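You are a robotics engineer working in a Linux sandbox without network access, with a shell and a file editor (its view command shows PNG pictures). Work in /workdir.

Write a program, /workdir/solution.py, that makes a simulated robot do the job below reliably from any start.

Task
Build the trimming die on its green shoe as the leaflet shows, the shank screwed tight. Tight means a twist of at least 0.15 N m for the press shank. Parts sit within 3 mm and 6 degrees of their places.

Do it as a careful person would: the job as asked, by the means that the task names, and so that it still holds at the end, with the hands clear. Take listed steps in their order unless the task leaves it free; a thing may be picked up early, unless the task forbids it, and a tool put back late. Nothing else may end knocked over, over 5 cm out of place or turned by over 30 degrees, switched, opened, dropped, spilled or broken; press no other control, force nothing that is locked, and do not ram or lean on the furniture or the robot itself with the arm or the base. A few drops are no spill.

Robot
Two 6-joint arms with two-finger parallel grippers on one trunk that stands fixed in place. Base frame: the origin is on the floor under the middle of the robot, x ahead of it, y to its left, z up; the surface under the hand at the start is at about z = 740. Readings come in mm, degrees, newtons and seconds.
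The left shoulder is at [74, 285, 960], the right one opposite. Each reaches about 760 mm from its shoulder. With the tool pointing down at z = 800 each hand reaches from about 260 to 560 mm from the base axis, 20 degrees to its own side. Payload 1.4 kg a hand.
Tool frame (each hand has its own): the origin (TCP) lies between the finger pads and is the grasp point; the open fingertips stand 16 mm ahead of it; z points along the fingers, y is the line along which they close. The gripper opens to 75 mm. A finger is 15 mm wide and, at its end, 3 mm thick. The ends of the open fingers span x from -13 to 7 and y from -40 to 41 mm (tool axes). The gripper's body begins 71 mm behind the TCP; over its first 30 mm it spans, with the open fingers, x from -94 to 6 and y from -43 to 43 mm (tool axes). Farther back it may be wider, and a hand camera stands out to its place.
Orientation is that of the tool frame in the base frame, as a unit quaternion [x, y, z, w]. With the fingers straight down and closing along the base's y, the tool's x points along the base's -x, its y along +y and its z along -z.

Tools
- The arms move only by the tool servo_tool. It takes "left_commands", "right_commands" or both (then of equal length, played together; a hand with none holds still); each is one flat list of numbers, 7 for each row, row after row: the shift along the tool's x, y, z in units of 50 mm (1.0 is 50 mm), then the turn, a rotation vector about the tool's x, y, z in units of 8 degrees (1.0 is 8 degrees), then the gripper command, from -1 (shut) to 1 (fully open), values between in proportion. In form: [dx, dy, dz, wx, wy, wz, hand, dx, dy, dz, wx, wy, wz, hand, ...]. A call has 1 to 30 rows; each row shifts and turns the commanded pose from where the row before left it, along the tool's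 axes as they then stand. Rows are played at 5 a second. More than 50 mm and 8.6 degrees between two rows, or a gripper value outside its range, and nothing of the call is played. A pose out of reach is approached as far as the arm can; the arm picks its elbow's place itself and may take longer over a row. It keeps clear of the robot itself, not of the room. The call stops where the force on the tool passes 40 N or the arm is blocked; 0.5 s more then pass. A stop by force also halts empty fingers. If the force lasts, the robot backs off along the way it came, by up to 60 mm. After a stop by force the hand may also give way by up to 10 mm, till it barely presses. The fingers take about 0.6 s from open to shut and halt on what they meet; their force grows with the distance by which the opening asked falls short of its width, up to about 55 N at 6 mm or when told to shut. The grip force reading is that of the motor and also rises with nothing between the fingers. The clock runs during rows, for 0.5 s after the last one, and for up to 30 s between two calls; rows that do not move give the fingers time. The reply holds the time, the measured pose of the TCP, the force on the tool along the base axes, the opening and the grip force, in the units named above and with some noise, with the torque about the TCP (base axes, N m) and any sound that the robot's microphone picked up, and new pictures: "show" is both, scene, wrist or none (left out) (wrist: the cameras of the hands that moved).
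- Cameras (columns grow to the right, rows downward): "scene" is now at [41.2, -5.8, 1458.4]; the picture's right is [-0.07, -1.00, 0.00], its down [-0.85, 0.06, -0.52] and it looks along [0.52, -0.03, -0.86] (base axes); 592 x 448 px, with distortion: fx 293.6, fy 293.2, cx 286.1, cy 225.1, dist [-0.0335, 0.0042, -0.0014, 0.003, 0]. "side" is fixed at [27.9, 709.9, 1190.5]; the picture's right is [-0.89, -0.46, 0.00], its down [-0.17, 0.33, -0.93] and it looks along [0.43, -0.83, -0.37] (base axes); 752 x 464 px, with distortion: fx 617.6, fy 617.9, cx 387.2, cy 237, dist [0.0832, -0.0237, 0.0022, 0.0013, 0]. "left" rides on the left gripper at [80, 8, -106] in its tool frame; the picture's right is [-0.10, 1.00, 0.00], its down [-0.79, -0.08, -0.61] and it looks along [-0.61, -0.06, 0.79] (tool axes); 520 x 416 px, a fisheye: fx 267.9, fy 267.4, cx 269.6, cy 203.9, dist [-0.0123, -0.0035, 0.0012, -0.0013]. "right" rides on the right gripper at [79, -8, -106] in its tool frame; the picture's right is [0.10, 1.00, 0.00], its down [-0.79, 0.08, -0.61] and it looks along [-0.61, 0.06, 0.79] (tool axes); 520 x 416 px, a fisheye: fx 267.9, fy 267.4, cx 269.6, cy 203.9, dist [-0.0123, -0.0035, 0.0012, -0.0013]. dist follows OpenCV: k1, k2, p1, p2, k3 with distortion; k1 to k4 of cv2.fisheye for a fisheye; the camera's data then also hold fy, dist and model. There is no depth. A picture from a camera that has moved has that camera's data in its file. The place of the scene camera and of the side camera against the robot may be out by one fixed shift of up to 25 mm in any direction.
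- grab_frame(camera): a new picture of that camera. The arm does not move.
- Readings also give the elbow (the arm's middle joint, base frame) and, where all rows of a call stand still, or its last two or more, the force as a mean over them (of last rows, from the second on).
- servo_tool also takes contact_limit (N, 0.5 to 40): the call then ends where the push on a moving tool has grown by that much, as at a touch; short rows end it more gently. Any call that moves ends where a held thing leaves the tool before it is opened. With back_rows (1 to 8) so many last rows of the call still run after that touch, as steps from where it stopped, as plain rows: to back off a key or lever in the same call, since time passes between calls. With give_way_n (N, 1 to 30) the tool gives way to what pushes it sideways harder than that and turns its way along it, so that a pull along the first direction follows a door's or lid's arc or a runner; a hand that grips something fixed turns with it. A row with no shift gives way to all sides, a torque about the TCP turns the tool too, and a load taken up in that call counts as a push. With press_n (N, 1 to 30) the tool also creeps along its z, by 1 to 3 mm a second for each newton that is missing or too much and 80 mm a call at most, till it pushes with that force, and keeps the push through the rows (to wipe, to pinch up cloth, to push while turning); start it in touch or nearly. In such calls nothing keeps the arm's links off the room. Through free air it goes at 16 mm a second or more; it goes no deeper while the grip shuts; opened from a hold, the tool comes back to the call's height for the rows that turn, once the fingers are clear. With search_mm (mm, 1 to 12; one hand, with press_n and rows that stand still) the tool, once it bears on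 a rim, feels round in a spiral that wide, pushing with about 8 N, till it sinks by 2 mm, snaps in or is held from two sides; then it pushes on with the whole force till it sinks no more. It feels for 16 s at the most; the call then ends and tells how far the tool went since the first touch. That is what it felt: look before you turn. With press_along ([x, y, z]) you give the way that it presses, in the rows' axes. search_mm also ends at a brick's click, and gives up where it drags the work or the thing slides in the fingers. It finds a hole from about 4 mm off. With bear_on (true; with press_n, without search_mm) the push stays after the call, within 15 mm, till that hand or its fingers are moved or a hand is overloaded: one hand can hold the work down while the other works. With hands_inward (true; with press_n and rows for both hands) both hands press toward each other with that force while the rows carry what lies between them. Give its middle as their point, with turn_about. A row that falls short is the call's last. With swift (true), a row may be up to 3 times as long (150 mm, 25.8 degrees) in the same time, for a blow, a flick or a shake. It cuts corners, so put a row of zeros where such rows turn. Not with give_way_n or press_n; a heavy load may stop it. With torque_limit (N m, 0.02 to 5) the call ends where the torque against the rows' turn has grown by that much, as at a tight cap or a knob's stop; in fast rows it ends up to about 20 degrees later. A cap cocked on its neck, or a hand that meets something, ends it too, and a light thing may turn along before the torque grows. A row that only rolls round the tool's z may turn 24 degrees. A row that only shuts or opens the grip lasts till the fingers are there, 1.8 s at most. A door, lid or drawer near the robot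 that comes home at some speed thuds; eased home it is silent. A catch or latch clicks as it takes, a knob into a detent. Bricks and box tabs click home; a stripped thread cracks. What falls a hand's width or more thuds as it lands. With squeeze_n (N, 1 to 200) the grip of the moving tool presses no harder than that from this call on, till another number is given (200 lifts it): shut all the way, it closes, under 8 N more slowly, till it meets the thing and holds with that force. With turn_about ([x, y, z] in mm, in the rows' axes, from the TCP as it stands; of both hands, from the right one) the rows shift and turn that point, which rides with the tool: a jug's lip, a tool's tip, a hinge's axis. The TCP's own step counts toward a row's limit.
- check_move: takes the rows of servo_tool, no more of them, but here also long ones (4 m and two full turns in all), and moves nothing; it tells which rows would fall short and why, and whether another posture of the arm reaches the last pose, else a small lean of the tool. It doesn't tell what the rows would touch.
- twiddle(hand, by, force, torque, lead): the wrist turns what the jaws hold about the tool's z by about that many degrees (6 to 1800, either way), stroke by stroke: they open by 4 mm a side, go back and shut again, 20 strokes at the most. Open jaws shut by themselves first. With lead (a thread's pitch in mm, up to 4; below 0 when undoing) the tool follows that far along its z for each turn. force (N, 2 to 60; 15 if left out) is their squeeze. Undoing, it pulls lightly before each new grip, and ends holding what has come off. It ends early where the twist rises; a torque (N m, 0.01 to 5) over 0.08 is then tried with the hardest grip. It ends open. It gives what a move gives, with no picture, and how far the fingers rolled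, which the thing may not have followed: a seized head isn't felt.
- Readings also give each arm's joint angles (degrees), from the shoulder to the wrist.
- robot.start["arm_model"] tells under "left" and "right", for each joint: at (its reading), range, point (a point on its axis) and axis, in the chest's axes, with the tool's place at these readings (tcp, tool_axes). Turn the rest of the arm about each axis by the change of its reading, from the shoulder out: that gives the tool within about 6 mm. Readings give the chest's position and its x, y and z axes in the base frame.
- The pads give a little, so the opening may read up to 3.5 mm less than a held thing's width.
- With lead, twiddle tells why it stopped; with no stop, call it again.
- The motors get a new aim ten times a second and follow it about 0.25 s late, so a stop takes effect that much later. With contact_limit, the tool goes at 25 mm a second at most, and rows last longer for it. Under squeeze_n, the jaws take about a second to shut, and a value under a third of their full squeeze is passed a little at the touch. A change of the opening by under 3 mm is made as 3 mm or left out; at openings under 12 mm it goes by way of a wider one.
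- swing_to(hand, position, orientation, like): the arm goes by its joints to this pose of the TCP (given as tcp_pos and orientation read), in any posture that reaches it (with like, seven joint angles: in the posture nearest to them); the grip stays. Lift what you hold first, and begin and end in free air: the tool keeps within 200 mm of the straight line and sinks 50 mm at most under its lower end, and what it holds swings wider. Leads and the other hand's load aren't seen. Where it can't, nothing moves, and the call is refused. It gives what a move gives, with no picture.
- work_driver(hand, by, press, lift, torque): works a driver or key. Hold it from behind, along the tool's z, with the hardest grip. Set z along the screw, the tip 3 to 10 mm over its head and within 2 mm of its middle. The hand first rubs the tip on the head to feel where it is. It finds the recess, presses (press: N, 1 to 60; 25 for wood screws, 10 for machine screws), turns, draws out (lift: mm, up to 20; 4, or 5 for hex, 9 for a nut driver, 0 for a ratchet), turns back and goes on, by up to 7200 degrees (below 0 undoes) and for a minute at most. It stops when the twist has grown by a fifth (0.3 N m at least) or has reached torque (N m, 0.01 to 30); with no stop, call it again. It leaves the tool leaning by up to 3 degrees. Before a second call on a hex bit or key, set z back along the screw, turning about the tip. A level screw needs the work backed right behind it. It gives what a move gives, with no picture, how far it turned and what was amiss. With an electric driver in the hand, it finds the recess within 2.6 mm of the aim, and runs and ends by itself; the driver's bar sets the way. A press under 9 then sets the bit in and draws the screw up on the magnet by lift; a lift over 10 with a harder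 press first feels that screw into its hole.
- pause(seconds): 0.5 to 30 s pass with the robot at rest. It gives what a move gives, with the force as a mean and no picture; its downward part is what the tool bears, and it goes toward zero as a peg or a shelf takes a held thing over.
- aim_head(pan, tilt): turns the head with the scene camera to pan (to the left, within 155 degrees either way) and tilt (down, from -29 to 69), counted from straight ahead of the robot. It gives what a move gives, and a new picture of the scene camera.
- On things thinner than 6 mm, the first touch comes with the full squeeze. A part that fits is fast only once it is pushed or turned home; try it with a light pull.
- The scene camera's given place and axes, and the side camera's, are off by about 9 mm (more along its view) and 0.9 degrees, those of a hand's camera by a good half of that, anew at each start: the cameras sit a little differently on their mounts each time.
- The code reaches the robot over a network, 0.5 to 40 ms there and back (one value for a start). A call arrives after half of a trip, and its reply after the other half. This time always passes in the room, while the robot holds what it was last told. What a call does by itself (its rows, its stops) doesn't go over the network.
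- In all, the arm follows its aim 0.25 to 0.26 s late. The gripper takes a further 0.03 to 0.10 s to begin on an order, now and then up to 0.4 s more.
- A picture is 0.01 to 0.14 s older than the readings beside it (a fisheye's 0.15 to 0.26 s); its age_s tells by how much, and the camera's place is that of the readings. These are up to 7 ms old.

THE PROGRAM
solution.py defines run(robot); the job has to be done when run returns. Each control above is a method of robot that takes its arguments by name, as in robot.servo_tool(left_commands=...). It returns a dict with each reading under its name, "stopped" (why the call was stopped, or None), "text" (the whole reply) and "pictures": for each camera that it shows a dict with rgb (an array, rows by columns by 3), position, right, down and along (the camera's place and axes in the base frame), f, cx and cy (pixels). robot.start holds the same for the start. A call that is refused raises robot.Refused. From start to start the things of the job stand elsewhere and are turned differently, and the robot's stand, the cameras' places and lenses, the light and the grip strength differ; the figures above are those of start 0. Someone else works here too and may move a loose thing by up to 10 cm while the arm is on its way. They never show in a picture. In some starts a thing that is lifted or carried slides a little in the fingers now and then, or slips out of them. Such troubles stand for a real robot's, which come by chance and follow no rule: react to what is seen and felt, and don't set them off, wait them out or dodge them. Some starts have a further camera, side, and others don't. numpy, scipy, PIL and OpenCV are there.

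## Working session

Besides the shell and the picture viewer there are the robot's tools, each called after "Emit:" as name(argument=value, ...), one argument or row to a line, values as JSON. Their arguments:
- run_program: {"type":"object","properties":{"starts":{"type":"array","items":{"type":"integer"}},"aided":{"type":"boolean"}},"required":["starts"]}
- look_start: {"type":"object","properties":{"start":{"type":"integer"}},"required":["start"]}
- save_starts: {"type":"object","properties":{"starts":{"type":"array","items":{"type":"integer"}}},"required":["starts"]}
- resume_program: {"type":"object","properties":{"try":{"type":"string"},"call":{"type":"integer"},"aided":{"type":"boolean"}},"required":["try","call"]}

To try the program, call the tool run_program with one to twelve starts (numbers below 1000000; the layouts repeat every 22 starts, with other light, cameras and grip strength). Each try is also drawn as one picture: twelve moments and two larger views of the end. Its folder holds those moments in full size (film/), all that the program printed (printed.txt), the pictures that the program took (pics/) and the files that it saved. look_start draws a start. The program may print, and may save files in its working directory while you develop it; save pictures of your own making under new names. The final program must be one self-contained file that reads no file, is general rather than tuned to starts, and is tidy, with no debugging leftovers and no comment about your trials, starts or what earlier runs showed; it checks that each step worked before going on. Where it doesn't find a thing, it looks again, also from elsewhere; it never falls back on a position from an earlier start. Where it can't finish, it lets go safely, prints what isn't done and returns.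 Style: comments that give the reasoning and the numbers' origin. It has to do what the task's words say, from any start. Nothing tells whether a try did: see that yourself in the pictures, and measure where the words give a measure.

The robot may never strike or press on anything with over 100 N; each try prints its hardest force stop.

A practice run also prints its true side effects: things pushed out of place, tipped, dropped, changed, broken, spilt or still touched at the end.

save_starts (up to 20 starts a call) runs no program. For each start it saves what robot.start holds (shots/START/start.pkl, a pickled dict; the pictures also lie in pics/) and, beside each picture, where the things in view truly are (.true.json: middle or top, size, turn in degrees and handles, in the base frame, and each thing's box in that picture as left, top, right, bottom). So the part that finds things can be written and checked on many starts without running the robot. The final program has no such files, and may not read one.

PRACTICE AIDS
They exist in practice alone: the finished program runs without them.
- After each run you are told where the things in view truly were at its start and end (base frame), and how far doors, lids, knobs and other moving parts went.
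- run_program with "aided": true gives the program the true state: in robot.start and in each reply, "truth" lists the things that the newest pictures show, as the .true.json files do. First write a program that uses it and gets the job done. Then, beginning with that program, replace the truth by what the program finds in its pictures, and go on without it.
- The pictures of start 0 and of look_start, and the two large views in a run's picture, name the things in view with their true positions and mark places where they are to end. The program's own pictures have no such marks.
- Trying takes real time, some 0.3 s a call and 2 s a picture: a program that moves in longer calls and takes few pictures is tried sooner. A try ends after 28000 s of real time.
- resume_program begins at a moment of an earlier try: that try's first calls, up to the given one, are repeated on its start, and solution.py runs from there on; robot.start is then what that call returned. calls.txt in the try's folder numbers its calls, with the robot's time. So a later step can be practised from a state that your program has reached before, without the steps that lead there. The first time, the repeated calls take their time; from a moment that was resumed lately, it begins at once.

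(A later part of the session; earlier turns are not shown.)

View /workdir/tmp/a.png

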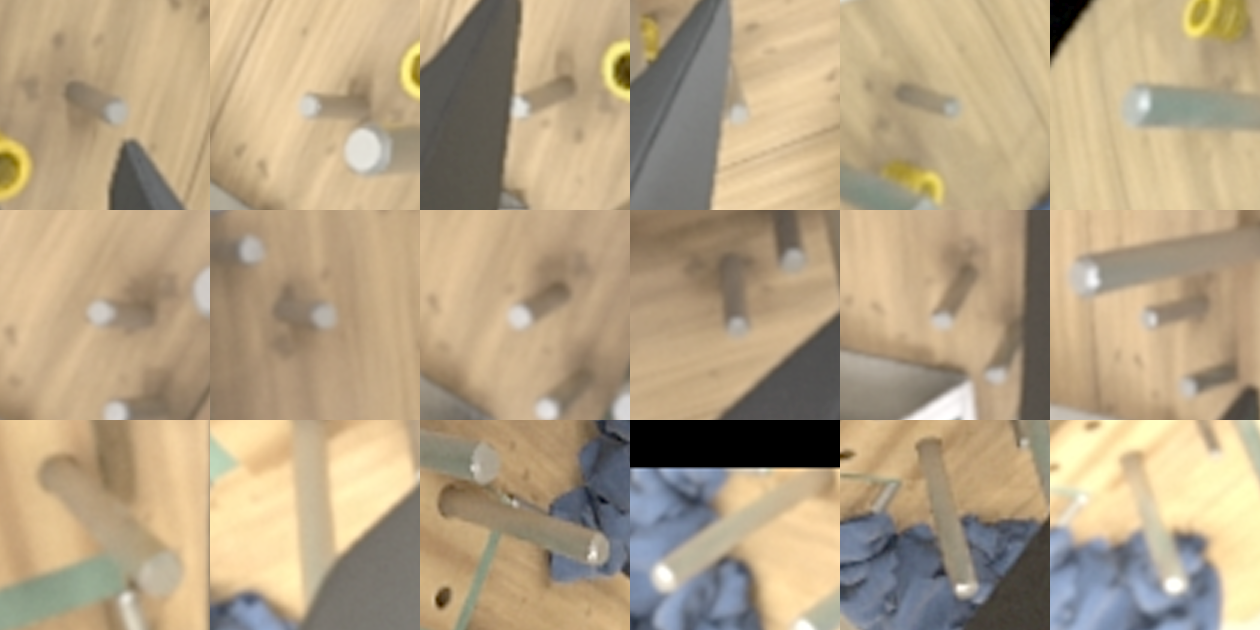

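```bash
cd /workdir && wc -l src/*.py && cat src/a_geom.py src/b_vision.py
```

```text
  257 src/a_geom.py
  303 src/b_vision.py
  285 src/c_arm.py
   92 src/d_space.py
  147 src/e_parts.py
  129 src/f_find.py
  148 src/g_plan.py
  210 src/h_job.py
 1571 total
import math
from collections import namedtuple

import cv2
import numpy as np
from scipy.spatial import ConvexHull
from scipy.spatial.transform import Rotation

cv2.setNumThreads(1)

# ---------------------------------------------------------------------------
# Poses. Lengths are in mm and angles in degrees unless a name says otherwise.
# A pose is a 4 x 4 matrix; most helpers also take stacks of them.
# ---------------------------------------------------------------------------

UP = np.array([0.0, 0.0, 1.0])


def norm(v):
    return np.linalg.norm(v, axis=-1)


def unit(v):
    v = np.asarray(v, float)
    return v / (norm(v)[..., None] + 1e-12)


def shift(x=0.0, y=0.0, z=0.0):
    x, y, z = np.broadcast_arrays(x, y, z)
    T = np.zeros(x.shape + (4, 4)) + np.eye(4)
    T[..., 0, 3], T[..., 1, 3], T[..., 2, 3] = x, y, z
    return T


def about(axis, degrees):
    a = np.radians(degrees)
    i, j = (axis + 1) % 3, (axis + 2) % 3
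    T = np.zeros(np.shape(a) + (4, 4)) + np.eye(4)
    T[..., i, i] = T[..., j, j] = np.cos(a)
    T[..., j, i] = np.sin(a)
    T[..., i, j] = -np.sin(a)
    return T


def rx(degrees):
    return about(0, degrees)


def ry(degrees):
    return about(1, degrees)


def rz(degrees):
    return about(2, degrees)


def pose(R, p):
    T = np.eye(4)
    T[:3, :3], T[:3, 3] = R, p
    return T


def moved_to(T, p):
    """The same orientation at another place."""
    T = np.array(T)
    T[..., :3, 3] = p
    return T


def inv(T):
    out = np.array(T)
    out[..., :3, :3] = np.swapaxes(T[..., :3, :3], -1, -2)
    out[..., :3, 3] = -(T[..., None, :3, 3] @ T[..., :3, :3])[..., 0, :]
    return out


def carry(T, points):
    """Points (n x 3, or a single one) carried by a pose or by each of a stack."""
    points = np.asarray(points, float)
    if points.ndim == 1:
        return T[..., :3, :3] @ points + T[..., :3, 3]
    return points @ np.swapaxes(T[..., :3, :3], -1, -2) + T[..., None, :3, 3]


def step_pose(d):
    """The pose for six numbers: a shift and a rotation vector in radians."""
    return pose(cv2.Rodrigues(np.array(d[3:], float))[0], d[:3])


def step_of(T):
    return np.r_[T[:3, 3], Rotation.from_matrix(T[:3, :3]).as_rotvec()]


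def step_in(T):
    """The 6 x 6 matrix that restates a small step of frame T in T's parent frame."""
    R = T[:3, :3]
    return np.block([[R, np.cross(T[:3, 3], R.T).T], [np.zeros((3, 3)), R]])


def angle(a, b):
    return np.degrees(np.arccos(np.clip(np.sum(unit(a) * unit(b), -1), -1, 1)))


def heading(v):
    return np.degrees(np.arctan2(v[..., 1], v[..., 0]))


def turn_onto(a, b):
    """The shortest turn that takes direction a to direction b."""
    axis = np.cross(a, b)
    return step_pose(np.r_[0, 0, 0, unit(axis) * math.radians(angle(a, b))])


# ---------------------------------------------------------------------------
# Arm kinematics. The link lengths are those of robot.start["arm_model"] with the
# joints set to right angles; the two arms mirror each other (side is +1 or -1).
# ---------------------------------------------------------------------------

SIDES = {"left": 1, "right": -1}
JOINT_RANGE = np.array([[-148, 173], [-88, 118], [2, 175], [-88, 88], [2, 178], [-118, 118]], float)
UPPER_ARM, FOREARM, WRIST_DROP = 264.0, (245.0, 60.0), 74.0
WRIST = np.array([-44.0, 0.0, -166.3])  # where the last two axes cross, in the tool frame
DOWN = np.diag([-1.0, 1.0, -1.0, 1.0])  # fingers down, the camera on the robot's side


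def arm_base(side):
    return np.array([60.0, 300.0 * side, 960.0])


def links(side, q):
    """The frames after each of the six joints, then the tool's."""
    q = np.moveaxis(np.asarray(q, float), -1, 0)
    F = [shift(*arm_base(side)) @ rz(-side * q[0])]
    F.append(F[-1] @ shift(20) @ ry(q[1]))
    F.append(F[-1] @ shift(z=UPPER_ARM) @ ry(q[2] - 90))
    F.append(F[-1] @ shift(FOREARM[0], 0, FOREARM[1]) @ ry(q[3] - 90))
    F.append(F[-1] @ shift(z=-WRIST_DROP) @ rx(side * (q[4] - 90)))
    F.append(F[-1] @ rz(side * q[5]))
    F.append(F[-1] @ shift(*WRIST) @ DOWN)
    return F


def tool_pose(side, q):
    return links(side, q)[-1]


def joint_axes(side, F):
    return np.array([-side * F[0][:3, 2], F[1][:3, 1], F[2][:3, 1], F[3][:3, 1],
                     side * F[4][:3, 0], side * F[5][:3, 2]])


def jacobian(side, q):
    """The tool's step, in its own axes, for one degree of each joint."""
    F = links(side, q)
    axes, R = joint_axes(side, F), F[6][:3, :3]
    levers = F[6][:3, 3] - np.array([f[:3, 3] for f in F[:6]])
    return np.radians(np.c_[np.cross(axes, levers) @ R, axes @ R].T)


# The links' weights as (link, newtons, middle), from the pushes at which each joint's play flips.
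LINK_WEIGHTS = ((1, 12.8, (0, 0, 132)), (2, 9.8, (120, 0, 50)), (3, 3.9, (0, 0, -55)),
                (4, 3.4, (0, 0, -20)), (5, 11.5, (0, 0, -80)))


def joint_torques(side, q, weights):
    """N m on each joint from forces that pull straight down."""
    F = links(side, q)
    axes, origins, torque = joint_axes(side, F), np.array([f[:3, 3] for f in F[:6]]), np.zeros(6)
    for link, newtons, middle in weights:
        lever = (carry(F[link], middle) - origins) / 1000
        torque[:link + 1] += newtons * (lever[:, 0] * axes[:, 1] - lever[:, 1] * axes[:, 0])[:link + 1]
    return torque


def joints_for(side, T):
    """Joint angles for tool poses, elbow up; NaN where the wrist is out of reach."""
    W = carry(T, WRIST) - arm_base(side)
    swing = heading(W)
    R = rz(-swing) @ T @ DOWN  # what is left is a pitch, a sideways tilt and a roll
    pitch = np.arctan2(R[..., 0, 2], R[..., 2, 2])
    tilt = np.arcsin(np.clip(-R[..., 1, 2], -1, 1))
    roll = np.arctan2(R[..., 1, 0], R[..., 1, 1])
    r = norm(W[..., :2]) - 20 + WRIST_DROP * np.sin(pitch)
    z = W[..., 2] + WRIST_DROP * np.cos(pitch)
    a, b, c = UPPER_ARM, math.hypot(*FOREARM), np.hypot(r, z)
    with np.errstate(invalid="ignore"):
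        shoulder = np.arctan2(r, z) - np.arccos((a * a + c * c - b * b) / (2 * a * c))
        elbow = np.pi - np.arccos((a * a + b * b - c * c) / (2 * a * b)) + math.atan2(FOREARM[1], FOREARM[0])
    rest = np.degrees([shoulder, elbow, pitch - shoulder - elbow + np.pi, np.pi / 2 + side * tilt, side * roll])
    return np.stack([-side * swing, *rest], -1)


def joint_room(q):
    """Degrees left to the nearest joint stop. An elbow under 26 degrees is all but straight."""
    room = np.minimum(q - JOINT_RANGE[:, 0], JOINT_RANGE[:, 1] - q).min(-1)
    return np.nan_to_num(np.minimum(room, (q[..., 2] - 26) / 2), nan=-99.0)


# ---------------------------------------------------------------------------
# Convex solids, as rows of planes (normal, offset). They serve for both
# clearance and line of sight, and all have FACES rows so that they stack.
# ---------------------------------------------------------------------------

FACES = 14


def solid(planes):
    return np.resize(np.array(planes, float), (FACES, 4))


def box(x, y, z):
    """x, y and z are (low, high) pairs."""
    return solid([(-1, 0, 0, x[0]), (1, 0, 0, -x[1]), (0, -1, 0, y[0]), (0, 1, 0, -y[1]),
                  (0, 0, -1, z[0]), (0, 0, 1, -z[1])])


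def drum(a, z, b=None, x=0.0, y=0.0):
    """An upright round (or, with b, elliptic) prism."""
    t = np.arange(FACES - 2) * 2 * np.pi / (FACES - 2)
    c, s = np.cos(t), np.sin(t)
    reach = 0.985 * np.hypot(a * c, (b or a) * s) + x * c + y * s
    return solid(np.r_[np.c_[c, s, 0 * t, -reach], [(0, 0, -1, z[0]), (0, 0, 1, -z[1])]])


def hull(points):
    return solid(np.unique(ConvexHull(points).equations.round(4), axis=0))


def placed(T, solids):
    return np.asarray(solids) @ inv(T)


def distance_to(solids, points):
    """Signed distance from each point to the nearest solid (a little short near corners)."""
    flat = np.reshape(points, (-1, 3)).astype(np.float32)
    best = np.full(len(flat), 1e3, np.float32)
    if len(solids) and len(flat):
        low, high = flat.min(0), flat.max(0)
        apart = (solids[..., :3] @ ((low + high) / 2) + solids[..., 3]
                 - abs(solids[..., :3]) @ ((high - low) / 2)).max(1)
        for planes in solids[apart < 60].astype(np.float32):
            np.minimum(best, (planes[:, :3] @ flat.T + planes[:, 3:]).max(0), out=best)
    return best.reshape(np.shape(points)[:-1])


def hidden(solids, eye, points, grow=-0.4):
    """Whether a solid, grown by that much, stands between the eye and each point."""
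    if not len(solids):
        return np.zeros(len(points), bool)
    solids = solids.astype(np.float32)
    at_eye = (solids[..., :3] @ eye + solids[..., 3] - grow).astype(np.float32)[..., None]
    at_point = solids[..., :3] @ points.T.astype(np.float32) + solids[..., 3:] - np.float32(grow)
    with np.errstate(divide="ignore", invalid="ignore"):
        crossing = at_eye / (at_eye - at_point)
    enter = np.where(at_eye > 0, np.where(at_point > 0, 2, crossing), 0).max(1)
    leave = np.where((at_eye <= 0) & (at_point > 0), crossing, 1).min(1)
    return (enter < leave).any(0)
# ---------------------------------------------------------------------------
# Shapes and their edges in a picture
# ---------------------------------------------------------------------------

SHARP, SMOOTH, RIM = 0, 1, 2  # a corner between two faces, a line on a round wall, a hole's rim


def oval(a, b=None, x=0.0, y=0.0, start=0.0, end=360.0):
    t = np.radians(np.arange(start, end, math.copysign(10, end - start)))
    return np.c_[x + a * np.cos(t), y + (b or a) * np.sin(t)]


def oblong(x, y):
    return np.array([(x[0], y[0]), (x[1], y[0]), (x[1], y[1]), (x[0], y[1])], float)


def edge_rows(points, along, one, other, kind):
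    """Edge samples: point, direction, the normals of the two faces that meet there, kind."""
    columns = [np.broadcast_to(c, np.shape(points)) for c in (points, along, one, other)]
    return np.c_[(*columns, np.full(len(points), kind))]


def prism(outline, z, hole=False, step=4.0):
    """The edge samples of an anticlockwise outline that is extruded over z = (low, high)."""
    corners = np.c_[outline, np.zeros(len(outline))]
    sides = np.roll(corners, -1, 0) - corners
    ends = np.cumsum(norm(sides))
    along = unit(sides)
    out = np.cross(along, UP) * (-1 if hole else 1)
    count = max(14, round(ends[-1] / step))
    s = (np.arange(count) + 0.5) * ends[-1] / count
    k = np.searchsorted(ends, s)
    points = corners[k] + sides[k] + along[k] * (s - ends[k])[:, None]
    rows = [edge_rows(points + UP * level, along[k], UP * facing, out[k], RIM if hole else SHARP)
            for level, facing in zip(z, (-1, 1))]
    count = 0 if hole else round((z[1] - z[0]) / step)
    levels = z[0] + (np.arange(count) + 0.5) * (z[1] - z[0]) / max(count, 1)
    for i, corner in enumerate(corners):
        kind = SMOOTH if angle(out[i - 1], out[i]) < 35 else SHARP
        rows.append(edge_rows(corner + UP * levels[:, None], UP, out[i - 1], out[i], kind))
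    return np.vstack(rows)


def turned(profile, bores=(0, 0)):
    """A turned part from its outline of (radius, z), bottom to top, and the bores in its two ends."""
    profile = np.array(profile, float)
    faces = np.vstack([(0, -1), unit(np.diff(profile, axis=0))[:, ::-1] * (1, -1), (0, 1)])
    around = lambda r, z, degrees: carry(rz(degrees), (r, 0, z))
    rows, solids = [], []
    for (r, z), one, other in zip(profile, faces, faces[1:]):
        t = np.arange(0, 360, 15.0)
        rows.append(edge_rows(around(r, z, t), around(1, 0, t + 90), around(*one, t), around(*other, t), SHARP))
    for a, b, face in zip(profile, profile[1:], faces[1:]):
        if b[1] > a[1]:
            t, count = np.arange(0, 360, 10.0), math.ceil((b[1] - a[1]) / 3.5)
            solids.append(drum(min(a[0], b[0]), (a[1], b[1])))
            rows += [edge_rows(around(*(a + (b - a) * (k + 0.5) / count), t), around(*unit(b - a), t),
                               around(*face, t - 5), around(*face, t + 5), SMOOTH) for k in range(count)]
    for r, z, facing in zip(bores, profile[[0, -1], 1], (-1, 1)):
        if r:
            t = np.arange(0, 360, 20.0)
            rows.append(edge_rows(around(r, z, t), around(1, 0, t + 90), UP * facing, around(-1, 0, t), RIM))
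    return Shape(rows, solids)


class Shape:
    def __init__(self, edges, solids):
        self.edges, self.solids = np.vstack(edges), np.reshape(solids, (-1, FACES, 4))

    def seen_from(self, eye):
        """The samples that face an eye (in the shape's frame), and which of them are outline."""
        e = self.edges
        sight = unit(eye - e[:, :3])
        one, other = (sight * e[:, 6:9]).sum(1) > 0, (sight * e[:, 9:12]).sum(1) > 0
        seen = np.choose(e[:, 12].astype(int), [one | other, one != other, one])
        seen[seen] = ~hidden(self.solids, eye, e[seen, :3])
        return e[seen], ((one != other) & (e[:, 12] != RIM))[seen]


class Shot:
    """A picture, its lens and its camera's pose T (x to the right, y down, z along the view)."""

    def __init__(self, picture, T=None):
        self.picture, self.rgb = picture, picture["rgb"]
        self.focus = np.array([picture["f"], picture.get("fy", picture["f"])])
        self.centre = np.array([picture["cx"], picture["cy"]])
        self.dist = np.asarray(picture.get("dist", np.zeros(5)), float)
        self.fisheye = picture.get("model") == "fisheye"
        axes = np.c_[picture["right"], picture["down"], picture["along"]]
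        self.T = pose(Rotation.from_matrix(axes).as_matrix(), picture["position"]) if T is None else T
        self.free = np.zeros(self.rgb.shape[:2], np.uint8)  # pixels that show the room
        self.free[3:-3, 3:-3] = 1
        self.fields = {}

    def lens(self, P):
        k = self.dist
        if self.fisheye:
            r = np.hypot(P[..., 0], P[..., 1]) + 1e-9
            t = np.arctan2(r, P[..., 2])
            s = np.minimum(t * t, 2.0)
            m = P[..., :2] * (t * (1 + s * (k[0] + s * (k[1] + s * (k[2] + s * k[3])))) / r)[..., None]
        else:
            m = P[..., :2] / np.maximum(P[..., 2:], 1e-3)
            s = np.minimum((m * m).sum(-1, keepdims=True), 3.0)
            m = m * (1 + s * (k[0] + s * (k[1] + s * k[4])) + 2 * m @ k[3:1:-1, None]) + s * k[3:1:-1]
        return m * self.focus + self.centre

    def pixel(self, points):
        return self.lens(carry(inv(self.T), points))

    def shows(self, points):
        u, v = np.clip(np.round(self.pixel(points)), 0, np.array(self.free.shape[::-1]) - 1).astype(int).T
        return self.free[v, u] > 0

    def ray(self, uv):
        """Directions in the room for pixels, by iterating the lens."""
        m = (np.asarray(uv, float) - self.centre) / self.focus
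        guess = m.copy()
        for _ in range(6):
            t = norm(guess)[..., None] + 1e-9
            v = np.concatenate([guess * np.sin(t) / t, np.cos(t)] if self.fisheye else [guess, t / t], -1)
            guess += m - (self.lens(v) - self.centre) / self.focus
        return unit(v) @ self.T[:3, :3].T

    def on_level(self, uv, z):
        v = self.ray(uv)
        return self.T[:3, 3] + v * ((z - self.T[2, 3]) / v[..., 2])[..., None]

    def ignore(self, solids):
        """Takes what shows some solids, or anything in front of them, out of the shot."""
        rows, columns = self.free.shape
        uv = np.stack(np.meshgrid(np.arange(1.5, columns, 4), np.arange(1.5, rows, 4)), -1)
        eye = self.T[:3, 3]
        covered = hidden(solids, eye, eye + 1500 * self.ray(uv.reshape(-1, 2)), grow=4).reshape(uv.shape[:2])
        self.free[cv2.resize(covered.astype(np.float32), (columns, rows)) > 0.2] = 0
        self.fields.clear()

    def field(self, blur):
        """Edge direction as (cos 2a, sin 2a), times a strength that saturates at 3 % a pixel."""
        if blur not in self.fields:
            if blur:
                self.fields[blur] = cv2.GaussianBlur(self.field(0), (0, 0), blur)
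            else:
                light = np.log(cv2.GaussianBlur(self.rgb.astype(np.float32), (0, 0), 0.8) + 25)
                gx, gy = cv2.Sobel(light, -1, 1, 0) / 8, cv2.Sobel(light, -1, 0, 1) / 8
                xx, yy, xy = (np.einsum("ijk,ijk->ij", a, b) for a, b in ((gx, gx), (gy, gy), (gx, gy)))
                self.fields[0] = np.dstack([xx - yy, 2 * xy]) * (self.free / (xx + yy + 0.03 ** 2))[..., None]
        return self.fields[blur]

    def agreement(self, uv, normals, blur):
        """1 where the picture has an edge with that normal, -1 where it has one across it."""
        f, x, y = sample(self.field(blur), uv), normals[..., 0], normals[..., 1]
        return f[..., 0] * (x * x - y * y) + f[..., 1] * 2 * x * y

    def nearest_edges(self, uv, normals, reach):
        """Along each normal: the offset of the best edge within reach (pixels), and its contrast."""
        offsets = np.arange(-reach - 1, reach + 1.01, 0.5)
        line = uv[:, None] + normals[:, None] * offsets[:, None]
        along = (normals[:, ::-1] * (-1, 1))[:, None]
        if "float" not in self.fields:
            self.fields["float"] = self.rgb.astype(np.float32)
        profile = sum(sample(self.fields["float"], line + k * along) for k in (-1, 0, 1)) / 3
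        profile /= profile.mean(1, keepdims=True) + 25
        slope, offsets = norm(profile[:, 2:] - profile[:, :-2]), offsets[1:-1]
        before, here, after = slope[:, :-2], slope[:, 1:-1], slope[:, 2:]
        peaks = np.where((here >= before) & (here > after), here, 0)
        k = (np.sqrt(peaks) * np.exp(-0.8 * (offsets[1:-1] / reach) ** 2)).argmax(1)
        a, b, c, peak = (v[np.arange(len(uv)), k] for v in (before, here, after, peaks))
        return offsets[k + 1] + np.clip((a - c) / (4 * (a - 2 * b + c) - 1e-9), -0.5, 0.5), peak


def sample(image, uv):
    uv = np.asarray(uv, np.float32)
    if not uv.size:
        return np.zeros(uv.shape[:-1] + image.shape[2:], image.dtype)
    grid = uv.reshape(-1, uv.shape[-2], 2)
    return cv2.remap(image, grid, None, cv2.INTER_LINEAR).reshape(uv.shape[:-1] + image.shape[2:])


class Sight:
    """The edges of a shape at pose T as a shot would show them, less what is covered."""

    def __init__(self, shot, shape, T, blockers=()):
        self.shot, eye = shot, shot.T[:3, 3]
        edges, outline = shape.seen_from(carry(inv(T), eye))
        points = carry(T, edges[:, :3])
        seen = shot.shows(points)
        seen[seen] = ~hidden(in_the_way(blockers, eye, points), eye, points[seen], grow=1.0)
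        self.edges, self.outline = edges[seen], outline[seen]
        self.place(T)

    def project(self, T, every=1):
        """Pixels and outward normals of the samples, for a pose or a stack of poses."""
        e, to_camera = self.edges[::every], inv(self.shot.T) @ T
        uv = self.shot.lens(carry(to_camera, e[:, :3]))
        along = unit(self.shot.lens(carry(to_camera, e[:, :3] + e[:, 3:6])) - uv)
        return uv, along[..., ::-1] * (1, -1)

    def place(self, T):
        """Also works out how far each sample moves along its normal for a step of the shape."""
        self.T, points = T, self.edges[:, :3]
        self.uv, normals = self.project(T)
        nudged = self.shot.pixel(carry(T, points + 0.1 * np.eye(3)[:, None]))
        gradient = ((nudged - self.uv) * normals).sum(-1).T / 0.1
        outward = self.edges[:, 9:12] + self.edges[:, 6:9] * (self.edges[:, 12:13] != RIM)
        sign = np.where((gradient * outward).sum(1, keepdims=True) < 0, -1, 1)
        self.normals, self.slopes = normals * sign, np.c_[gradient, np.cross(points, gradient)] * sign


def in_the_way(solids, eye, points):
    """Those solids that come near the lines from the eye to a bunch of points."""
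    if not len(solids) or not len(points):
        return ()
    middle = points.mean(0)
    line = np.linspace(middle, eye, 24)
    apart = (solids[..., :3] @ line.T + solids[..., 3:]).max(1).min(1)
    return solids[apart < norm(points - middle).max() + norm(eye - middle) / 46 + 2]


def spread(*sigmas):
    """The covariance of a step, from three sigmas in mm and three in degrees."""
    return np.diag((np.array(sigmas) * np.repeat([1, np.pi / 180], 3)) ** 2 + 1e-12)


def steps_poses(d):
    T = shift(*d[:, :3].T)
    T[:, :3, :3] = Rotation.from_rotvec(d[:, 3:]).as_matrix()
    return T


class Fit:
    """A shape fitted to the edges in some shots, beginning with a pose T that is as uncertain as cov.

    What the pictures tell is also kept as rows @ step = values with unit noise, where step leads
    from T to the true pose; a Kalman filter takes it in that form.
    """

    def __init__(self, shots, shape, T, cov, blockers=()):
        self.T, self.score, self.count = T, 0.0, 0
        self.rows, self.values = np.zeros((0, 6)), np.zeros(0)
        seen = lambda T: [s for s in (Sight(shot, shape, T, blockers) for shot in shots) if len(s.edges) >= 10]
        sights = seen(T)
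        for step in self.first_guesses(sights, cov) if sights else ():
            self.refine(seen(T @ step_pose(step)), T, cov, step)

    @staticmethod
    def first_guesses(sights, cov):
        """Tries poses about 2 pixels apart, out to 2.5 sigma, on the blurred edge fields."""
        root, slopes = np.linalg.cholesky(cov + 1e-12 * np.eye(6)), np.vstack([s.slopes for s in sights])
        _, pixels, ways = np.linalg.svd(slopes @ root / math.sqrt(len(slopes)), full_matrices=False)
        if pixels[0] < 0.8:
            return [np.zeros(6)]
        count = int(np.clip(np.prod(np.maximum(2.5 * pixels, 1)), 40, 6000))
        tries = np.random.default_rng(0).uniform(-2.5, 2.5, (count, 6)) * (pixels > 0.4)
        tries[0] = 0
        steps = tries @ ways @ root.T
        poses, blur = sights[0].T @ steps_poses(steps), 1.5 if count < 6000 else 2.5
        every = max(1, len(slopes) // (50 + 20 * len(sights)))
        scores = np.hstack([s.shot.agreement(*s.project(poses, every), blur) for s in sights]).mean(1)
        scores -= 0.004 * (tries ** 2).sum(1)
        best = []
        for _ in range(2 + count // 2000):
            k = scores.argmax()
            best.append(steps[k])
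            scores[norm((tries - tries[k]) * pixels) < 2] = -9
        return best

    def refine(self, sights, T, cov, step):
        if not sights:
            return
        # Neighbouring samples share their errors: count no more than 60 a shot, at 0.35 pixels.
        trust = np.concatenate([np.full(len(s.edges), min(1.0, 60 / len(s.edges))) for s in sights]) / 0.35 ** 2
        prior = np.linalg.inv(cov + 1e-12 * np.eye(6))
        for reach in (4, 3, 2, 2):
            offsets, contrast = np.hstack([s.shot.nearest_edges(s.uv, s.normals, reach) for s in sights])
            J = np.vstack([s.slopes for s in sights])
            wanted = offsets + J @ step
            for tolerance in (0.6 * reach, 0.4 * reach, 0.3 * reach):
                weights = trust * np.clip(contrast / 0.06, 0, 1) ** 2 / (1 + ((wanted - J @ step) / tolerance) ** 2) ** 2
                step = np.linalg.solve((J.T * weights) @ J + prior, (J.T * weights) @ wanted)
            for sight in sights:
                sight.place(T @ step_pose(step))
        near = np.exp(-(wanted - J @ step) ** 2) * (contrast > 0)
        score = np.mean(near * np.maximum(np.hstack([s.shot.agreement(s.uv, s.normals, 0) for s in sights]), 0))
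        score -= 0.002 * step @ prior @ step
        if score > self.score:
            factor = np.linalg.qr(np.c_[J, wanted] * np.sqrt(weights)[:, None], mode="r")[:6]
            self.rows, self.values = factor[:, :6], factor[:, 6]
            self.T, self.score, self.count, self.sights = sights[0].T, score, len(J), sights


def kalman(P, H, values, noise):
    """The correction of a state with covariance P, its new covariance, and the surprise (chi squared)."""
    S = H @ P @ H.T + noise
    gain = np.linalg.solve(S, H @ P).T
    P = P - gain @ H @ P
    return gain @ values, (P + P.T) / 2, values @ np.linalg.solve(S, values)


def in_frame(T, cov):
    """A covariance that is given along the room's axes, restated along those of pose T."""
    turn = step_in(inv(moved_to(T, 0)))
    return turn @ cov @ turn.T
```

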